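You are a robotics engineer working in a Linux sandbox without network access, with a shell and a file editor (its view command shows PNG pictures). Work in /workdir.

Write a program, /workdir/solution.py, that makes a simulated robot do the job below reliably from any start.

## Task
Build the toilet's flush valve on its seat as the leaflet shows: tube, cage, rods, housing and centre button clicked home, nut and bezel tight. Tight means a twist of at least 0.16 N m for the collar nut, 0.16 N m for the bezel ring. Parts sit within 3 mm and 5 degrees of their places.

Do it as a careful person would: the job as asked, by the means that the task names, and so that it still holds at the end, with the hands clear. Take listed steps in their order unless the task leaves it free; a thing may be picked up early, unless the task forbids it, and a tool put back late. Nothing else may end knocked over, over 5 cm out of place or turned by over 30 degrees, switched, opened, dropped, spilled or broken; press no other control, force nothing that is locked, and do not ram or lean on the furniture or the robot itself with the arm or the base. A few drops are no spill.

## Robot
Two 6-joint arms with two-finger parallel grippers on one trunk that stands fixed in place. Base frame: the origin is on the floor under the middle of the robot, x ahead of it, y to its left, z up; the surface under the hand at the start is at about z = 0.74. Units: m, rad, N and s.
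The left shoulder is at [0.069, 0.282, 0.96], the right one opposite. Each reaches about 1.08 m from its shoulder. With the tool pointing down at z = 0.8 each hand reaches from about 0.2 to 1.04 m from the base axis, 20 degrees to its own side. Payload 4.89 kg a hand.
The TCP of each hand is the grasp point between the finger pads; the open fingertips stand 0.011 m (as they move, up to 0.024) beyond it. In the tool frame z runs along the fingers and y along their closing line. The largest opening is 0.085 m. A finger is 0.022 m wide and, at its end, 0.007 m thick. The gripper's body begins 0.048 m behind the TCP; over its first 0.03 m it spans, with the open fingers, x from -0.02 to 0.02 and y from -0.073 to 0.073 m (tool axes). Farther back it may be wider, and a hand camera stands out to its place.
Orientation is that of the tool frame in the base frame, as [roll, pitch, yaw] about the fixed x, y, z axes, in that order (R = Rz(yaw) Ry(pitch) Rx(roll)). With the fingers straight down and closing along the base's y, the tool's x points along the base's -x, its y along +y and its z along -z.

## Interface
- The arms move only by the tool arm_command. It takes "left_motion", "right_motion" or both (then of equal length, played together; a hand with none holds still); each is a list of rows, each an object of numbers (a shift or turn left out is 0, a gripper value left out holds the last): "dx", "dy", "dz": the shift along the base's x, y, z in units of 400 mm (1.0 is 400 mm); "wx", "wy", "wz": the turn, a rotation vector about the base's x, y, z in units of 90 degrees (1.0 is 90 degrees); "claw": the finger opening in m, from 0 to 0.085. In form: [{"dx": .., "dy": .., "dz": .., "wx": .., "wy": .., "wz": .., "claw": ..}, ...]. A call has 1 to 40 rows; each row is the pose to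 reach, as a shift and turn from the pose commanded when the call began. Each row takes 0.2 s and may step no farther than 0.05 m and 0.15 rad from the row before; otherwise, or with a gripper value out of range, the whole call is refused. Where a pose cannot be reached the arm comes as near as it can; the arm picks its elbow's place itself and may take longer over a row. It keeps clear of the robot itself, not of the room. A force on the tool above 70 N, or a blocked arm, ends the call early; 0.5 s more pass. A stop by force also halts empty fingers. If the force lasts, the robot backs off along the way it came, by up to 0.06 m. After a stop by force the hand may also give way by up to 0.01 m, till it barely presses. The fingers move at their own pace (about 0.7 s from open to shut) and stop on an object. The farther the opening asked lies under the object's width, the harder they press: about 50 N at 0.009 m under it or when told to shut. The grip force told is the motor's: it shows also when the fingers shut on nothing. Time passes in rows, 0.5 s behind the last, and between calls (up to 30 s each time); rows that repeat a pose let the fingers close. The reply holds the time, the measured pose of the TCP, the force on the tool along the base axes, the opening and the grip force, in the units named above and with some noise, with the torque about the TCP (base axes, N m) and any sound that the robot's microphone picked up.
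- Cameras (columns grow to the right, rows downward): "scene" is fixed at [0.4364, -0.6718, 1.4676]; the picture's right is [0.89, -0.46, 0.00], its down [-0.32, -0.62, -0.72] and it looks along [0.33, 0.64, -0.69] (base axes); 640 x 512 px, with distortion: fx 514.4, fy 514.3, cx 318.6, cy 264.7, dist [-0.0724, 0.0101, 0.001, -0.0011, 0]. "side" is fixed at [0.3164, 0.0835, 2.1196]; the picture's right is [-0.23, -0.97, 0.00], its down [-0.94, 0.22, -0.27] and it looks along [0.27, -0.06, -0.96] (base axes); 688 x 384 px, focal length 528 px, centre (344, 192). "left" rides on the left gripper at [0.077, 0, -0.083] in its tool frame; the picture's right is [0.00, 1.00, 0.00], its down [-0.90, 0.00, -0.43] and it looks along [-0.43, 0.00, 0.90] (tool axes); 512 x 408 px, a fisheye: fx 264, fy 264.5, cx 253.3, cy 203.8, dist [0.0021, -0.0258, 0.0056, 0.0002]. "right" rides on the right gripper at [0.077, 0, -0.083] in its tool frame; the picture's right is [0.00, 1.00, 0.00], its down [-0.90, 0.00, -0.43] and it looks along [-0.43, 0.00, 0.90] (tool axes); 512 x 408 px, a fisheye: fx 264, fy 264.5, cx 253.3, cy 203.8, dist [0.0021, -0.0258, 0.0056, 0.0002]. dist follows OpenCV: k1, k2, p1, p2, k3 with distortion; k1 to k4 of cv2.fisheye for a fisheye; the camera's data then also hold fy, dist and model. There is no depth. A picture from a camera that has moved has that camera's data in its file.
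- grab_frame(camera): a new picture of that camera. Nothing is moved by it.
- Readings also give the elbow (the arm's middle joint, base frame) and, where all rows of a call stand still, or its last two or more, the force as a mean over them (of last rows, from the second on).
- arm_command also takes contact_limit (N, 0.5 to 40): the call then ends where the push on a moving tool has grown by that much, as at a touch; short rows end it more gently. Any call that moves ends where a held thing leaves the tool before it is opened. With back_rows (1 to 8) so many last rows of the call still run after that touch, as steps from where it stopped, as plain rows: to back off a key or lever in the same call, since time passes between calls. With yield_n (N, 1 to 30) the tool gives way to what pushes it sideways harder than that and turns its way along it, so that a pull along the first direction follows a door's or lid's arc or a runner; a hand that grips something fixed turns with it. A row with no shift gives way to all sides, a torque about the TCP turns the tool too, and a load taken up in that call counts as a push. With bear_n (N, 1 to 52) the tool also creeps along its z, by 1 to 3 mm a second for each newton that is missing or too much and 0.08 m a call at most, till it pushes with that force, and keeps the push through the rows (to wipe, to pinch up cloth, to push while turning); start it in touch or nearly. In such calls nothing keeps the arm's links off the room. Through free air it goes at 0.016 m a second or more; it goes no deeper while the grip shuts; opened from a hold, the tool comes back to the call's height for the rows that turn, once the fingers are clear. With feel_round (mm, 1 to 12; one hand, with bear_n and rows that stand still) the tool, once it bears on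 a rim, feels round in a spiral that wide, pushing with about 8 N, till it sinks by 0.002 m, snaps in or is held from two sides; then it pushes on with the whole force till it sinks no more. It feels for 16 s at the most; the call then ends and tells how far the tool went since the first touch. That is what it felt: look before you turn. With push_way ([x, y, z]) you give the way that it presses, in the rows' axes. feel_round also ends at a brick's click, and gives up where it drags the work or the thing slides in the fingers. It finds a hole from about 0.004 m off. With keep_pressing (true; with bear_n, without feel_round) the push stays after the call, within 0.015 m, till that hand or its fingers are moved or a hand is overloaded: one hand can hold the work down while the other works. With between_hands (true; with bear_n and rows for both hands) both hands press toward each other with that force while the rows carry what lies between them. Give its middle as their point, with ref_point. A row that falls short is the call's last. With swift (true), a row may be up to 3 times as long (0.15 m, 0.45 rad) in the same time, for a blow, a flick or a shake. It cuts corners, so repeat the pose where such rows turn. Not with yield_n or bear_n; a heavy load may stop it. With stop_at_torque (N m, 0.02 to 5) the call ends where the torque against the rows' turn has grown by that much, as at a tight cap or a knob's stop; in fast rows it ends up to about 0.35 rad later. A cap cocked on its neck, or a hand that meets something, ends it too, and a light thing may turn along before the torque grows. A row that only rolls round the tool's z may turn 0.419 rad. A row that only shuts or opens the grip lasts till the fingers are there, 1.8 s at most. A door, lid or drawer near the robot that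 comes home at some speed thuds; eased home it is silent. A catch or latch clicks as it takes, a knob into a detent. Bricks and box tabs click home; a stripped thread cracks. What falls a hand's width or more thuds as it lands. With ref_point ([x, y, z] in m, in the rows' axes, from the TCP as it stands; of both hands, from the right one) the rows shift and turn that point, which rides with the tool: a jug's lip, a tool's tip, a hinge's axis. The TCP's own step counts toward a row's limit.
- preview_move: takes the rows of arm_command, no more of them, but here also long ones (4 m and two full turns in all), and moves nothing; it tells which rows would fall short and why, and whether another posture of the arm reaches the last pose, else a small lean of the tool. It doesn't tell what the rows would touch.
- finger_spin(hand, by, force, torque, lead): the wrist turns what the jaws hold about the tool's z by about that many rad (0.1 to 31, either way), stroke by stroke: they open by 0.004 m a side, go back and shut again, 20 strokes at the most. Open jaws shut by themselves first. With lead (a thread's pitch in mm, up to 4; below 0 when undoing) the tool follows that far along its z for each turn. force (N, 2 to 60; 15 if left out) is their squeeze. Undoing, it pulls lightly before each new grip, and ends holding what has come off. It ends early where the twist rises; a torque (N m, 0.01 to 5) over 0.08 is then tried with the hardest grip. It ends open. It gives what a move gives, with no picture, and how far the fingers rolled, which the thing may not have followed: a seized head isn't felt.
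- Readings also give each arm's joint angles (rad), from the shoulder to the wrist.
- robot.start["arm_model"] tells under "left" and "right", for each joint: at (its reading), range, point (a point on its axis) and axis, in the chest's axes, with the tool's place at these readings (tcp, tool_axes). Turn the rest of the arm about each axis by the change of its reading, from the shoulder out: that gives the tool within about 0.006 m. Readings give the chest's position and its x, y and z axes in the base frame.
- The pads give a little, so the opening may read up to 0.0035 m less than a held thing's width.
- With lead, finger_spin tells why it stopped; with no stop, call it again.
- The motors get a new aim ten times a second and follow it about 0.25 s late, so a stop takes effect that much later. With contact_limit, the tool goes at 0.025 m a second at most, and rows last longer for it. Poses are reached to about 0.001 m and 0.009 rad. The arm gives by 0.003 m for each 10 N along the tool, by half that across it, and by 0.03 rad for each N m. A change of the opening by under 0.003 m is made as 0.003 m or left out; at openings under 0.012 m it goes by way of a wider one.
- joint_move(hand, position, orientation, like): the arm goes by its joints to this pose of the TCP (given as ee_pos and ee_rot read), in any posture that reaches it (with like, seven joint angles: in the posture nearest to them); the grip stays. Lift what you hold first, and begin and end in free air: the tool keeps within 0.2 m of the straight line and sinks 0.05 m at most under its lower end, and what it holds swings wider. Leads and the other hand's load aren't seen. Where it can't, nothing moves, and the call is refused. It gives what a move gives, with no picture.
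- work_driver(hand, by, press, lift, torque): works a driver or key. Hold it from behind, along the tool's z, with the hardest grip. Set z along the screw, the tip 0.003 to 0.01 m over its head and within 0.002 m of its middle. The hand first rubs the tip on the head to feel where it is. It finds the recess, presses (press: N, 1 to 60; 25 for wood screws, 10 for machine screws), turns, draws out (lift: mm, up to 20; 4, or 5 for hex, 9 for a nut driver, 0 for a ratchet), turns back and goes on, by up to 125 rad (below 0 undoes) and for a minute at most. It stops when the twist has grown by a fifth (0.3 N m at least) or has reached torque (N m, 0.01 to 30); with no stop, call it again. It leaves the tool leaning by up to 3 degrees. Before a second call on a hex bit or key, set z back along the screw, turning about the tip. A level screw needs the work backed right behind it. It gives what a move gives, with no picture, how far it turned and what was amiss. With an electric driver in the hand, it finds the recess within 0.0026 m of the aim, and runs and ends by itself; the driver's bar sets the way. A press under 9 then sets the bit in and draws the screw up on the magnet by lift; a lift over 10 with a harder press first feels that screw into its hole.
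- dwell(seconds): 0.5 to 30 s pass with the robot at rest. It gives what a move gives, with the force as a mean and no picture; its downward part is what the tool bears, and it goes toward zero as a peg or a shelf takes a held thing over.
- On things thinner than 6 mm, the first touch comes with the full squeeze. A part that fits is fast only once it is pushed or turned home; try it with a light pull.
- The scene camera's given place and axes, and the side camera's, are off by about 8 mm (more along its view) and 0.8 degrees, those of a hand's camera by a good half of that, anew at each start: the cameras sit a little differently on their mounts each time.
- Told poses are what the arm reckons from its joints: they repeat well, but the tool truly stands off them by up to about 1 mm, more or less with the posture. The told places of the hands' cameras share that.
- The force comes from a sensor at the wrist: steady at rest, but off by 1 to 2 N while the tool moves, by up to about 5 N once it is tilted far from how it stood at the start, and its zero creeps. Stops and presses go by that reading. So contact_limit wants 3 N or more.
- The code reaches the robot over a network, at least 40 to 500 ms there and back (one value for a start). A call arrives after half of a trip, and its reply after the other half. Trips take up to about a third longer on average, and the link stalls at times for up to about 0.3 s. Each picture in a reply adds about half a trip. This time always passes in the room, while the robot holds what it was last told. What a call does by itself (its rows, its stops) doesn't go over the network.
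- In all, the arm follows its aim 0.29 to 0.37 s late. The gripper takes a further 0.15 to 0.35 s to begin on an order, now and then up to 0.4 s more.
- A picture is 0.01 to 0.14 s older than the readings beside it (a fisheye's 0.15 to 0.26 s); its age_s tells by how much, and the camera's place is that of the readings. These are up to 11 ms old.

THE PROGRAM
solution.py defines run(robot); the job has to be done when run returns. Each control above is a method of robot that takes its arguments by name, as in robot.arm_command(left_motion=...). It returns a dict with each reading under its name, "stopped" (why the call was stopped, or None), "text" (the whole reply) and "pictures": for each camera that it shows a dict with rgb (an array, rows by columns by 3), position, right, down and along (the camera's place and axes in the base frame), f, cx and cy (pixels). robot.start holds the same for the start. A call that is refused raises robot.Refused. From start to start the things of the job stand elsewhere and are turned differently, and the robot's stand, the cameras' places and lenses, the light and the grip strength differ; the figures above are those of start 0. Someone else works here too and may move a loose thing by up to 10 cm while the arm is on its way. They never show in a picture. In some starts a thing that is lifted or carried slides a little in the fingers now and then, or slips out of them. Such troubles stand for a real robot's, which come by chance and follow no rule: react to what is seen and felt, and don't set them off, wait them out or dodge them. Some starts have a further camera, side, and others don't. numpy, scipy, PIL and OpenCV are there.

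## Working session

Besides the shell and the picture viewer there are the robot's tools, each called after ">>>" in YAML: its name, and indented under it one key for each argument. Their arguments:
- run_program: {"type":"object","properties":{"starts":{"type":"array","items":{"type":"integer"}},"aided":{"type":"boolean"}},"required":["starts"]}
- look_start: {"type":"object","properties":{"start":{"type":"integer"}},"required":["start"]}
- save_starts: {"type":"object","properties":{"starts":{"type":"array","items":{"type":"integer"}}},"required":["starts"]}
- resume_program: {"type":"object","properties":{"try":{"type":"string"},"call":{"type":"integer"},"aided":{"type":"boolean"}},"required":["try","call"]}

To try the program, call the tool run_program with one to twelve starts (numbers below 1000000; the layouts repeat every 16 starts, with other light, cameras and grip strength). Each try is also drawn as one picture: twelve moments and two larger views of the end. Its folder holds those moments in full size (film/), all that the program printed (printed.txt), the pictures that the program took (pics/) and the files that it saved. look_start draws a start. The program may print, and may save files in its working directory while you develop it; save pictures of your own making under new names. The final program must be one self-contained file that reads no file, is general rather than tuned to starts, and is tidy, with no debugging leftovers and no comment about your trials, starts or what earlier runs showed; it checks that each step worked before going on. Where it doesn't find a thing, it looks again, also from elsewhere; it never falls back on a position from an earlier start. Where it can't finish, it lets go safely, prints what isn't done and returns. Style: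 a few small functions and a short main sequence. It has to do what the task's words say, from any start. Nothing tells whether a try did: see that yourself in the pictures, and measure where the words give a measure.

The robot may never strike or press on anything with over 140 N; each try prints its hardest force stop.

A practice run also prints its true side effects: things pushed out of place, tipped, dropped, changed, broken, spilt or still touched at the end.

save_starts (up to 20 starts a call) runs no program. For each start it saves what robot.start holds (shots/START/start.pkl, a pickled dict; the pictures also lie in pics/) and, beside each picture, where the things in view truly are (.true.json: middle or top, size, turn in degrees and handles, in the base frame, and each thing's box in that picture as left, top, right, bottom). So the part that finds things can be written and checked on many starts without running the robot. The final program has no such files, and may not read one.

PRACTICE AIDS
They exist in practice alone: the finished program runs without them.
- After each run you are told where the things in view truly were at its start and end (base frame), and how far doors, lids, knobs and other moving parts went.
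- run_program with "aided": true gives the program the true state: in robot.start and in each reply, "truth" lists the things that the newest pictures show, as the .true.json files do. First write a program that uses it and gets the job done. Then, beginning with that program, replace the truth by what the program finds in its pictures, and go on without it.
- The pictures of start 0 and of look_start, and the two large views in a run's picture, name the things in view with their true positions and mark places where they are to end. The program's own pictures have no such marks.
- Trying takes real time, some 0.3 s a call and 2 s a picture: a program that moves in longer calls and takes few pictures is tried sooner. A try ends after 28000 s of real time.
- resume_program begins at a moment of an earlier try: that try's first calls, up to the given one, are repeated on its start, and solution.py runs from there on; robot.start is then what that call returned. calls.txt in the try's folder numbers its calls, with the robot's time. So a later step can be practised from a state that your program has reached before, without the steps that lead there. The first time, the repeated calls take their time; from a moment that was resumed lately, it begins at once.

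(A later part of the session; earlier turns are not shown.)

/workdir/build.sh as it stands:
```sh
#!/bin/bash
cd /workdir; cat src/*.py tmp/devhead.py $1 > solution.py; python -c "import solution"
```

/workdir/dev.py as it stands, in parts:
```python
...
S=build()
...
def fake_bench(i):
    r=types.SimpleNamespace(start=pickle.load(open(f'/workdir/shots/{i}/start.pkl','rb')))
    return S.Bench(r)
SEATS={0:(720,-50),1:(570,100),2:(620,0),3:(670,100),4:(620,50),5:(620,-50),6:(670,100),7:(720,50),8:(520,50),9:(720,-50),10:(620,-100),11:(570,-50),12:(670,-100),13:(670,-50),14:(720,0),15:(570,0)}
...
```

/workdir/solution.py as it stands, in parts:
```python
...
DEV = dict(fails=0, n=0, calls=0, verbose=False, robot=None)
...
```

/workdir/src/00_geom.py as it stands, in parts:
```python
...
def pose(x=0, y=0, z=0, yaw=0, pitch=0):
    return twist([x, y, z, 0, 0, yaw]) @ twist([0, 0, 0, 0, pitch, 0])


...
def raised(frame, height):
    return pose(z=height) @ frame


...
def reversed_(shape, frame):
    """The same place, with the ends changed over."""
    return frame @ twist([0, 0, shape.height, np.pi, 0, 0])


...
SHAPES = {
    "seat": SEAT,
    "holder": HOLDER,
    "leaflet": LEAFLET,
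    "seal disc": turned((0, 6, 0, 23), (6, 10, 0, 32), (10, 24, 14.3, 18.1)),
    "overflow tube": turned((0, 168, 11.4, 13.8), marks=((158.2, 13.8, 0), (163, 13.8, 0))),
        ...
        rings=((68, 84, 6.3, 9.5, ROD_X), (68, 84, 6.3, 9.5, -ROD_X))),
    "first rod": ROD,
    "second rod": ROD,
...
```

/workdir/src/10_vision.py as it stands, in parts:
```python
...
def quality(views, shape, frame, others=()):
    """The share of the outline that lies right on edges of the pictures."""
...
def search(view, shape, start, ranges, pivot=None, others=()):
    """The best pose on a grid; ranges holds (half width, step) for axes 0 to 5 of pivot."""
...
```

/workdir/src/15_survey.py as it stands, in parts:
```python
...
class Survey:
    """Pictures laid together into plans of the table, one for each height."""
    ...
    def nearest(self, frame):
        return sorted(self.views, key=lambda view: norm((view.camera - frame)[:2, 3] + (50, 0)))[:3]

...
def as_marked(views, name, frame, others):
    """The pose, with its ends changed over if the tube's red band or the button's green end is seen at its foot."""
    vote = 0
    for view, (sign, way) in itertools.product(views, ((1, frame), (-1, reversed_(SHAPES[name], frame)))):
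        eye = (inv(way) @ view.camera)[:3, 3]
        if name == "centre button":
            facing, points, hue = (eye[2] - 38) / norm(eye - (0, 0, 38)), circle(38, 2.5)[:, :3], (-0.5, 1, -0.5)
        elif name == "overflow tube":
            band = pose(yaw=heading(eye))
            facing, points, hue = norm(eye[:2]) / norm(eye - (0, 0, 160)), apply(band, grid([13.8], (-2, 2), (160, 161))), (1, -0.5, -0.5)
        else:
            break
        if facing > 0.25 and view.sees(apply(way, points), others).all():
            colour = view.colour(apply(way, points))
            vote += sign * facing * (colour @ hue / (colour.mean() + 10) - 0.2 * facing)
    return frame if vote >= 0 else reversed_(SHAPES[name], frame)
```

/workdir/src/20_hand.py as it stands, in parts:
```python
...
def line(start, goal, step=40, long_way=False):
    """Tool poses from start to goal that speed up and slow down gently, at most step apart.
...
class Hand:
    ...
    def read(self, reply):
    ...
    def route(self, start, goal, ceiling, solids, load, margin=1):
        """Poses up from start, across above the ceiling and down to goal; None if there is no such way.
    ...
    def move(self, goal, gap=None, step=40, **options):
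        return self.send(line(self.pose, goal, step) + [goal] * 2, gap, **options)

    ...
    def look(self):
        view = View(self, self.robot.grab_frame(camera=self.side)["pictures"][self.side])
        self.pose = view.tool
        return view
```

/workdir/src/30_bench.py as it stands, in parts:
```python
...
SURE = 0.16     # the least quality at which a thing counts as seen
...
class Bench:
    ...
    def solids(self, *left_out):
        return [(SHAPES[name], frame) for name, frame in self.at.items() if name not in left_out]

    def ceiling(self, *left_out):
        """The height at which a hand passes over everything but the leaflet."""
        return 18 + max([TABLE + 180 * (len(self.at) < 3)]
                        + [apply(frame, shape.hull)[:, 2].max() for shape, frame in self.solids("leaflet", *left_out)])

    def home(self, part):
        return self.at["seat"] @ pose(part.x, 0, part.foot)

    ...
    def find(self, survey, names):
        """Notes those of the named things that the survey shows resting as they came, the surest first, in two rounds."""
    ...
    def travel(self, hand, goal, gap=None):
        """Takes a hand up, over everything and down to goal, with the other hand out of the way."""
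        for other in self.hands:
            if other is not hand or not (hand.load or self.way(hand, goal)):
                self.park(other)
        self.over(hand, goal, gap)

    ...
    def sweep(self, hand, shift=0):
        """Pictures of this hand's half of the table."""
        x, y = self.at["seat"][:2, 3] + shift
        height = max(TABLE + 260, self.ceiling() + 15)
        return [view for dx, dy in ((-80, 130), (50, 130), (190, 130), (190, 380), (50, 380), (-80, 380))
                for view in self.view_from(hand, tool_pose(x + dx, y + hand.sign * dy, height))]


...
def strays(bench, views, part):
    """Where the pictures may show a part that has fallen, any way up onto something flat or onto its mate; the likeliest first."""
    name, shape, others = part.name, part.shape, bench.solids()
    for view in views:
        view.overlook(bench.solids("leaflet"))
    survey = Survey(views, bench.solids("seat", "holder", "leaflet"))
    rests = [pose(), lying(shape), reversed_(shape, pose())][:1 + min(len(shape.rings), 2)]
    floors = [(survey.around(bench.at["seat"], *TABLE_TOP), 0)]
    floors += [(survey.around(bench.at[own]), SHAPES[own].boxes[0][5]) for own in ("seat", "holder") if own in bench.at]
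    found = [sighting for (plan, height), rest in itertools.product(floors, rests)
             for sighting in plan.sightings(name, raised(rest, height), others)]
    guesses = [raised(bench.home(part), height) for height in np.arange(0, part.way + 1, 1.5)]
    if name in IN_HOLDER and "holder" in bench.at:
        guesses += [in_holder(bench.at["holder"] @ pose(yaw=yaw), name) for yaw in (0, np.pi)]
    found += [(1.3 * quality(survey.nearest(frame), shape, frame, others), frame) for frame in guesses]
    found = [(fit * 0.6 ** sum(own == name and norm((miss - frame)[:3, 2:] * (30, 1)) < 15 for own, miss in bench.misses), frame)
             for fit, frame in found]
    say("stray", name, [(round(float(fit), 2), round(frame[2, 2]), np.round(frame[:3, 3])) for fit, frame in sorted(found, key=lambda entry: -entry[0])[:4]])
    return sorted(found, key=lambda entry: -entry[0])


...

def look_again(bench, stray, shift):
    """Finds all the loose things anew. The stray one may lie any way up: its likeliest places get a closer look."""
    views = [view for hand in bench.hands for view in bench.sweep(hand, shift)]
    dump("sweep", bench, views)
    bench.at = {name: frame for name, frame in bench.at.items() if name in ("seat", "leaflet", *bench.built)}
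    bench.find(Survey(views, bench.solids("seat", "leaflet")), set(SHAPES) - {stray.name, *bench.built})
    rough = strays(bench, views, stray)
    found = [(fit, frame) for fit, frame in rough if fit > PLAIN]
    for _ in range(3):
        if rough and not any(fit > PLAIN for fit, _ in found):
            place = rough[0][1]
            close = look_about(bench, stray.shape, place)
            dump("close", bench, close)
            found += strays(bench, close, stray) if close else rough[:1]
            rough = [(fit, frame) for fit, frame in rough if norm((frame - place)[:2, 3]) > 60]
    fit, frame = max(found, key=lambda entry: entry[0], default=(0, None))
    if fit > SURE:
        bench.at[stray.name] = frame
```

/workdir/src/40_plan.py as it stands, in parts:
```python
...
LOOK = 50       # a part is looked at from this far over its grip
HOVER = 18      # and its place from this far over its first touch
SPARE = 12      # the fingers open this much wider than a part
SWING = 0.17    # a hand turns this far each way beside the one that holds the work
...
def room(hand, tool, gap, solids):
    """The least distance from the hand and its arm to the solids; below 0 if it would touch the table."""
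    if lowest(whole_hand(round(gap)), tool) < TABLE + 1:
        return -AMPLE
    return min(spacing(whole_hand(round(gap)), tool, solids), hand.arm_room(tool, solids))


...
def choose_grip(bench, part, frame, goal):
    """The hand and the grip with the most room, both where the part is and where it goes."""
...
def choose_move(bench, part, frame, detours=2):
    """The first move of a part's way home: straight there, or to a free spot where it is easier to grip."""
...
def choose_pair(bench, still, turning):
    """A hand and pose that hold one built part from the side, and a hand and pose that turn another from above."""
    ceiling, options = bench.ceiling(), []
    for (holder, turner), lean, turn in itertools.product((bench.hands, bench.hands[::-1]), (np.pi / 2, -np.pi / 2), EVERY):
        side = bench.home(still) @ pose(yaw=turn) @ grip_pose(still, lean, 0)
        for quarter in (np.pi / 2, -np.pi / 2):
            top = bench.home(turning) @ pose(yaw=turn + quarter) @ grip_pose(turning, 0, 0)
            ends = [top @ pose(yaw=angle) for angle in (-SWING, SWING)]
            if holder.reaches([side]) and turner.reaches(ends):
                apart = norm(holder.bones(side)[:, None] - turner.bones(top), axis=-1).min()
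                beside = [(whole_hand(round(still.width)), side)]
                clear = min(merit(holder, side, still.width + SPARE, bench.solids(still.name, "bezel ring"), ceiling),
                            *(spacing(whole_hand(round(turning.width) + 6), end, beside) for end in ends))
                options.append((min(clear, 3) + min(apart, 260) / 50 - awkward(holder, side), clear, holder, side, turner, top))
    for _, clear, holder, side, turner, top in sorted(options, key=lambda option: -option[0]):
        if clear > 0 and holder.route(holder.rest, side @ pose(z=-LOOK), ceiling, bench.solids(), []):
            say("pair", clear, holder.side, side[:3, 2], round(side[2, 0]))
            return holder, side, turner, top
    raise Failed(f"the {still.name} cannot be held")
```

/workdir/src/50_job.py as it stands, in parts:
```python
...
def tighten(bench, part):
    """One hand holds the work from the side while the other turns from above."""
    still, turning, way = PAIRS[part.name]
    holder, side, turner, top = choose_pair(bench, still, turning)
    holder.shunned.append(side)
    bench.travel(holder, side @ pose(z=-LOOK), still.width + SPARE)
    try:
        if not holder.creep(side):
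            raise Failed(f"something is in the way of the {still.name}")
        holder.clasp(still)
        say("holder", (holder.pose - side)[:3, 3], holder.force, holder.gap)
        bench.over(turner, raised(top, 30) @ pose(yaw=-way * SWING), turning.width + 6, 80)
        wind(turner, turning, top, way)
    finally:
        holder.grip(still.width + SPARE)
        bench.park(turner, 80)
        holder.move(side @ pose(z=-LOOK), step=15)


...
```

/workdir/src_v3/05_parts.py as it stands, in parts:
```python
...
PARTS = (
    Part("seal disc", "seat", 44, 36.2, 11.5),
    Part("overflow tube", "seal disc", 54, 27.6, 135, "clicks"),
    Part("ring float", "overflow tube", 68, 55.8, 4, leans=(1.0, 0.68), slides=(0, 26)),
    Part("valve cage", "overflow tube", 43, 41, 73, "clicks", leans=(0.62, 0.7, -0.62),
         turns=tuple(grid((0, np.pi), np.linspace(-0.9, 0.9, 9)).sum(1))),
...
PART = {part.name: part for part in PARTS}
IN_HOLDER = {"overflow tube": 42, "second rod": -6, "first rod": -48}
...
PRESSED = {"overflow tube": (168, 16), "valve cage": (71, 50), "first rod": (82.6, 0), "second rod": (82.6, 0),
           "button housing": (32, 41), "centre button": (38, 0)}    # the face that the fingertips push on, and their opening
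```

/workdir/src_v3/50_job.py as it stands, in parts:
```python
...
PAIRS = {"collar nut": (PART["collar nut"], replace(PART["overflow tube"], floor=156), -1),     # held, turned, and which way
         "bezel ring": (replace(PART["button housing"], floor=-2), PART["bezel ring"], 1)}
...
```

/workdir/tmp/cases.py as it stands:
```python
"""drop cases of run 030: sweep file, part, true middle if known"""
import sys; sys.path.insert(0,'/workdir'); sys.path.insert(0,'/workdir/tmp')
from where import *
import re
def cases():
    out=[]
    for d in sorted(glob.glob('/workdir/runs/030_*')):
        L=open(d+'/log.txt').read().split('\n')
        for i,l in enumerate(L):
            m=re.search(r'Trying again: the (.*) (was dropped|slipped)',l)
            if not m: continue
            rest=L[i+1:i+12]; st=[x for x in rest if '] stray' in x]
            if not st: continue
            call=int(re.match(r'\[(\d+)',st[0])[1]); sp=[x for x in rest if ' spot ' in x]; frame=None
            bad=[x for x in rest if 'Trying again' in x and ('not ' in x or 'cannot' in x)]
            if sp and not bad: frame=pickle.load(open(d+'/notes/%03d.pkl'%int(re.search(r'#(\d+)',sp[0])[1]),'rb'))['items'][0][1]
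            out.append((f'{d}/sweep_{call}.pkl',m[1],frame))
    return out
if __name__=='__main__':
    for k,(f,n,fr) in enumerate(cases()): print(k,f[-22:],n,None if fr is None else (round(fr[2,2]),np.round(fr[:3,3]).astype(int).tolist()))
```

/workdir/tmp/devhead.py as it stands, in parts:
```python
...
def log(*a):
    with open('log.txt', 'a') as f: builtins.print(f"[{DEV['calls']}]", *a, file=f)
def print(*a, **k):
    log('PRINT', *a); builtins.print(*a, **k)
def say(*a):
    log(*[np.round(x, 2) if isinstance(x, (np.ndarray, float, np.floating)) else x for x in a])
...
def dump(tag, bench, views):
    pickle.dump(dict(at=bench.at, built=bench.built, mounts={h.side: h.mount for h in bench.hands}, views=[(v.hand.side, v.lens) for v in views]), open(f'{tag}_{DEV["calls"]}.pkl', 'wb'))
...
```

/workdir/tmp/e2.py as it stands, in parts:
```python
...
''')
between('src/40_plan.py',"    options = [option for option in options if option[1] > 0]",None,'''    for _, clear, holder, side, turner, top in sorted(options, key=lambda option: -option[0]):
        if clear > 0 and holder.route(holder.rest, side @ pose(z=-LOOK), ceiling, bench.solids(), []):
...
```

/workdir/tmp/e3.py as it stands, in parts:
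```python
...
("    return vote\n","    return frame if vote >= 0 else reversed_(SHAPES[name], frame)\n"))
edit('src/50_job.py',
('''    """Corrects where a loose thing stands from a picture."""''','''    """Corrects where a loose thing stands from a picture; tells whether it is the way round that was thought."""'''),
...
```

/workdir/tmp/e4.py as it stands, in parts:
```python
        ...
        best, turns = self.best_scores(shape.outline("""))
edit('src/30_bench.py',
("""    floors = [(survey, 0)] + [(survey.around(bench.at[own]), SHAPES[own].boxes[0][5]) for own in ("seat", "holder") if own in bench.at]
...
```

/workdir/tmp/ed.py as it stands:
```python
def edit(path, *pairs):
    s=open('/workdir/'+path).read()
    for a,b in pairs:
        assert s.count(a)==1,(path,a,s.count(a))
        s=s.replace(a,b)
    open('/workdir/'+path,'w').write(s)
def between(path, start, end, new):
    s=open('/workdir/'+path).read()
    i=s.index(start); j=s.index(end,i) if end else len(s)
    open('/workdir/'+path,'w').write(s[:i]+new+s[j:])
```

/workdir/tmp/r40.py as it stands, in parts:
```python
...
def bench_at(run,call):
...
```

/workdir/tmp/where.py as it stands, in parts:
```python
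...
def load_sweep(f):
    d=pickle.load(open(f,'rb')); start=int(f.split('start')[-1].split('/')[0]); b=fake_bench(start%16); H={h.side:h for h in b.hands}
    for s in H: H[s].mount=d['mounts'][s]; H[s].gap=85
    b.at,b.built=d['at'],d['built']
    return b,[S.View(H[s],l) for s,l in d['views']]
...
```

```bash
cd /workdir && cat > tmp/e5.py <<'E'
import sys; sys.path.insert(0,'/workdir/tmp')
from ed import *
between('src/30_bench.py',"def look_again(","    rough = strays",'''def find_moved(bench, views, stray):
    """Forgets where the stray part was, and finds anew the other loose things that are no longer seen in their places."""
    survey = Survey(views, bench.solids("seat", "holder", "leaflet"))
    loose = set(SHAPES) - {"seat", "leaflet", stray.name, *bench.built}
    gone = {name for name in (loose & set(bench.at)) - set(IN_HOLDER)
            if quality(survey.nearest(bench.at[name]), SHAPES[name], bench.at[name], bench.solids(name)) < 1.5 * SURE}
    gone |= loose & set(IN_HOLDER) if "holder" in gone else set()
    bench.at = {name: frame for name, frame in bench.at.items() if name not in (stray.name, *gone)}
    say("gone", gone)
    bench.find(Survey(views, bench.solids("seat", "leaflet", *loose)), loose)


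def look_again(bench, stray, shift):
    """Looks for a part that may lie anywhere and any way up; its likeliest places get a closer look."""
    views = [view for hand in bench.hands for view in bench.sweep(hand, shift)]
    dump("sweep", bench, views)
    find_moved(bench, views, stray)
''')
edit('src/30_bench.py',
("""    survey = Survey(views, bench.solids("seat", "holder", "leaflet"))
    loose = set(SHAPES) - {"seat", "leaflet", stray.name, *bench.built}
""","""    loose = set(SHAPES) - {"seat", "leaflet", stray.name, *bench.built}
    survey = Survey(views, bench.solids("seat", "leaflet", *loose, stray.name))
"""),
("bench.find(Survey(views, bench.solids(\"seat\", \"leaflet\", *loose)), loose)","bench.find(survey, loose)"),
("""    survey = Survey(views, bench.solids("seat", "holder", "leaflet"))
    rests""","""    survey = Survey(views, [(SHAPES[own], bench.at[own]) for own in bench.built])
    rests"""),
("survey = Survey(views, bench.solids(\"seat\", \"leaflet\", *loose, stray.name))","survey = Survey(views, [(SHAPES[name], bench.at[name]) for name in bench.built])"))
E
python tmp/e5.py; cat > tmp/ev2.py <<'E'
import sys; sys.path.insert(0,'/workdir'); sys.path.insert(0,'/workdir/tmp')
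from cases import *
C=cases()
for k in map(int,sys.argv[1:]):
    f,n,fr=C[k]; b,views=load_sweep(f); part=S.PART[n]; t=time.time(); old=dict(b.at); G=[]
    S.say=lambda *a:G.append(a[1])
    S.find_moved(b,views,part)
    print(k,n,'gone',G[0] or '','lost',[x for x in old if x not in b.at and x!=n],'moved',[(x,round(np.linalg.norm((b.at[x]-old[x])[:3,3]))) for x in b.at if x in old and np.linalg.norm((b.at[x]-old[x])[:3,3])>1.5],round(time.time()-t),flush=True)
E
(timeout 560 python tmp/ev2.py $(seq 0 2 45) & timeout 560 python tmp/ev2.py $(seq 1 2 45); wait) | grep -v "gone  lost \[\] moved \[\]"
```

```text
25 overflow tube gone {'collar nut'} lost [] moved [('collar nut', 28)] 1
34 second rod gone {'top bridge'} lost [] moved [('top bridge', 3)] 2
33 ring float gone {'valve cage'} lost [] moved [('valve cage', 3)] 8
```

```bash
cd /workdir && cat > tmp/pair2.py <<'E'
import sys; sys.path.insert(0,'/workdir')
from dev import *
np.set_printoptions(suppress=True,precision=2,linewidth=200)
out=[]
S.say=lambda *a:out.append('%s %s c%.1f'%(a[2][0],np.round(a[3][:2],1),a[1]))
P=S.PART
for i in map(int,sys.argv[1:]):
  for yaw in (np.pi/2,):
    b=fake_bench(i); b.at['seat']=S.pose(*SEATS[i],740,yaw); b.at['leaflet']=S.pose(SEATS[i][0]+230,SEATS[i][1],740,0,.52); out.clear()
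    def presses(names):
        for n in names:
            part=P[n]; h,g=S.PRESSED[n]; home=b.home(part)
            plan=S.choose_grip(b,S.replace(part,mate='',floor=h,width=g),home,home)
            if not plan: out.append(n[:6]+' NONE'); continue
            hand,tool=plan.hand,home@plan.grip; a=S.raised(tool,6)@S.pose(z=-S.LOOK)
            r=hand.route(hand.rest,a,b.ceiling(),b.solids(),[],0)
            rooms=[S.room(hand,f,g,b.solids()) for f in S.line(a,S.raised(tool,6),8)+[S.raised(a,z) for z in (15,30,45)]]
            out.append('%s %s%.1f%s'%(n[:3],hand.side[0],min(rooms),'' if r else ' NOROUTE'))
    for p in S.PARTS[:11]: b.at[p.name]=b.home(p)
    for pair in S.PAIRS.values():
        try:
            holder,side,turner,top=S.choose_pair(b,*pair[:2])
            if not turner.route(turner.rest,S.raised(top,30),b.ceiling()+80,b.solids(),[],0): out.append('TURNER NOROUTE')
        except S.Failed as e: out.append(str(e))
        for p in S.PARTS: b.at[p.name]=b.home(p)
    presses(['first rod','second rod','valve cage','centre button'])
    print(i,SEATS[i],' | '.join(out),flush=True)
E
(python tmp/pair2.py 0 1 2 3 4 5 7 & python tmp/pair2.py 8 10 11 12 13 14 15; wait)
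```

```text
0 (720, -50) l [ 1. -0.] c1.4 | l [ 0.5 -0.9] c3.0 | fir l5.0 | sec r5.1 | valve  NONE | cen r6.0
8 (520, 50) l [-1.  0.] c1.4 | l [-0.9 -0.5] c3.0 | fir l5.0 | sec r5.1 | valve  NONE | cen r6.0
10 (620, -100) l [ 1. -0.] c1.4 | l [ 0.5 -0.9] c3.0 | fir l5.0 | sec r5.1 | valve  NONE | cen r6.0
1 (570, 100) l [ 1. -0.] c1.4 | l [-0.5 -0.9] c3.0 | fir l5.0 | sec r5.1 | valve  NONE | cen l6.0
11 (570, -50) l [ 1. -0.] c1.4 | l [ 0.5 -0.9] c3.0 | fir l5.0 | sec r5.1 | valve  NONE | cen l6.0
2 (620, 0) l [ 1. -0.] c1.4 | l [ 0.5 -0.9] c3.0 | fir l5.0 | sec r5.1 | valve  NONE | cen l6.0
12 (670, -100) l [ 1. -0.] c1.4 | l [ 0.5 -0.9] c3.0 | fir l5.0 | sec r5.1 | valve  NONE | cen r6.0
3 (670, 100) l [ 1. -0.] c1.4 | l [-0.5 -0.9] c3.0 | fir l5.0 | sec r5.1 | valve  NONE | cen l6.0
13 (670, -50) l [ 1. -0.] c1.4 | l [ 0.5 -0.9] c3.0 | fir l5.0 | sec r5.1 | valve  NONE | cen r6.0
4 (620, 50) l [ 1. -0.] c1.4 | l [-0.5 -0.9] c3.0 | fir l5.0 | sec r5.1 | valve  NONE | cen l6.0
14 (720, 0) l [ 1. -0.] c1.4 | l [ 0.5 -0.9] c3.0 | fir l5.0 | sec r5.1 | valve  NONE | cen l6.0
5 (620, -50) l [ 1. -0.] c1.4 | l [ 0.5 -0.9] c3.0 | fir l5.0 | sec r5.1 | valve  NONE | cen r6.0
15 (570, 0) l [ 1. -0.] c1.4 | l [ 0.5 -0.9] c3.0 | fir l5.0 | sec r5.1 | valve  NONE | cen l6.0
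7 (720, 50) l [ 1. -0.] c1.4 | l [ 0.5 -0.9] c3.0 | fir l5.0 | sec r5.1 | valve  NONE | cen l6.0
```

```bash
cd /workdir && cat > tmp/e6.py <<'E'
import sys; sys.path.insert(0,'/workdir/tmp')
from ed import *
edit('src/40_plan.py',
("holder.route(holder.rest, side @ pose(z=-LOOK), ceiling, bench.solids(), [])","holder.route(holder.rest, side @ pose(z=-BESIDE), ceiling, bench.solids(), [], 0.5)"),
("SPARE = 12 ","BESIDE = 35     # a hand that holds the work from the side comes in from this far\nSPARE = 12 "))
edit('src/50_job.py',
("bench.travel(holder, side @ pose(z=-LOOK)","bench.travel(holder, side @ pose(z=-BESIDE)"),
("holder.move(side @ pose(z=-LOOK)","holder.move(side @ pose(z=-BESIDE)"))
E
python tmp/e6.py; python tmp/pair2.py 8 1 & cat > tmp/flip.py <<'E'
import sys; sys.path.insert(0,'/workdir'); sys.path.insert(0,'/workdir/tmp')
from r40 import *
S.say=lambda *a:None
for run in sys.argv[2:]:
    d=glob.glob(f'/workdir/runs/{run}')[0]; name=sys.argv[1]; part=S.PART[name]
    call=int(re.search(r'\[(\d+)\] CHECKPOINT before '+name,open(d+'/log.txt').read())[1])
    b=bench_at(run,call); frame=S.reversed_(part.shape,b.at[name]); out=[]; t=time.time()
    for k in range(4):
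        b.at[name]=frame; plan=S.choose_move(b,part,frame)
        if not plan: out.append('NONE'); break
        tool=frame@plan.grip; out.append('%s w%.0f lean %.2f -> %s'%(plan.hand.side[0],plan.part.width,np.arccos(-tool[2,2]),plan.part.mate or round(plan.goal[2,2])))
        if plan.part.mate: break
        frame=plan.goal
    print(run,' | '.join(out),round(time.time()-t),flush=True)
E
python tmp/flip.py "collar nut" 027_start17 027_start18 027_start19 030_start37 030_start40; wait
```

```text
027_start17 l w40 lean 0.60 -> 0 | r w40 lean 0.97 -> 1 | l w40 lean 0.00 -> overflow tube 1
027_start18 l w40 lean 0.60 -> 0 | r w40 lean 0.97 -> 1 | l w40 lean 0.00 -> overflow tube 2
8 (520, 50) l [ 1. -0.] c1.4 | l [-0.9 -0.5] c3.0 | fir l5.0 | sec r5.1 | valve  NONE | cen r6.0
027_start19 l w40 lean 0.60 -> 0 | l w40 lean 0.79 -> 1 | l w40 lean 0.00 -> overflow tube 2
030_start37 l w40 lean 0.60 -> 0 | r w40 lean 0.97 -> 1 | l w40 lean 0.00 -> overflow tube 1
030_start40 l w40 lean 0.60 -> 0 | l w40 lean 0.79 -> 1 | l w40 lean 0.00 -> overflow tube 2
1 (570, 100) r [ 1. -0.] c1.4 | l [-0.5 -0.9] c3.0 | fir l5.0 | sec r5.1 | valve  NONE | cen l6.0
```

```bash
cd /workdir && cat > tmp/dropbuild.py <<'E'

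_run = run
def run(robot):
    start = int(os.getcwd().split('start')[-1]); rng = np.random.default_rng(start)
    DEV['drop'] = {p.name: rng.uniform(0.08, 0.97) for p in PARTS[start % 4::4] + (PART['collar nut'],) * (start % 2) if p.name != 'valve cage'}; DEV['most'] = 14
    _run(robot)
E
./build.sh tmp/dropbuild.py && python -m pyflakes solution.py 2>/dev/null | head
```

```text
(no output)
```

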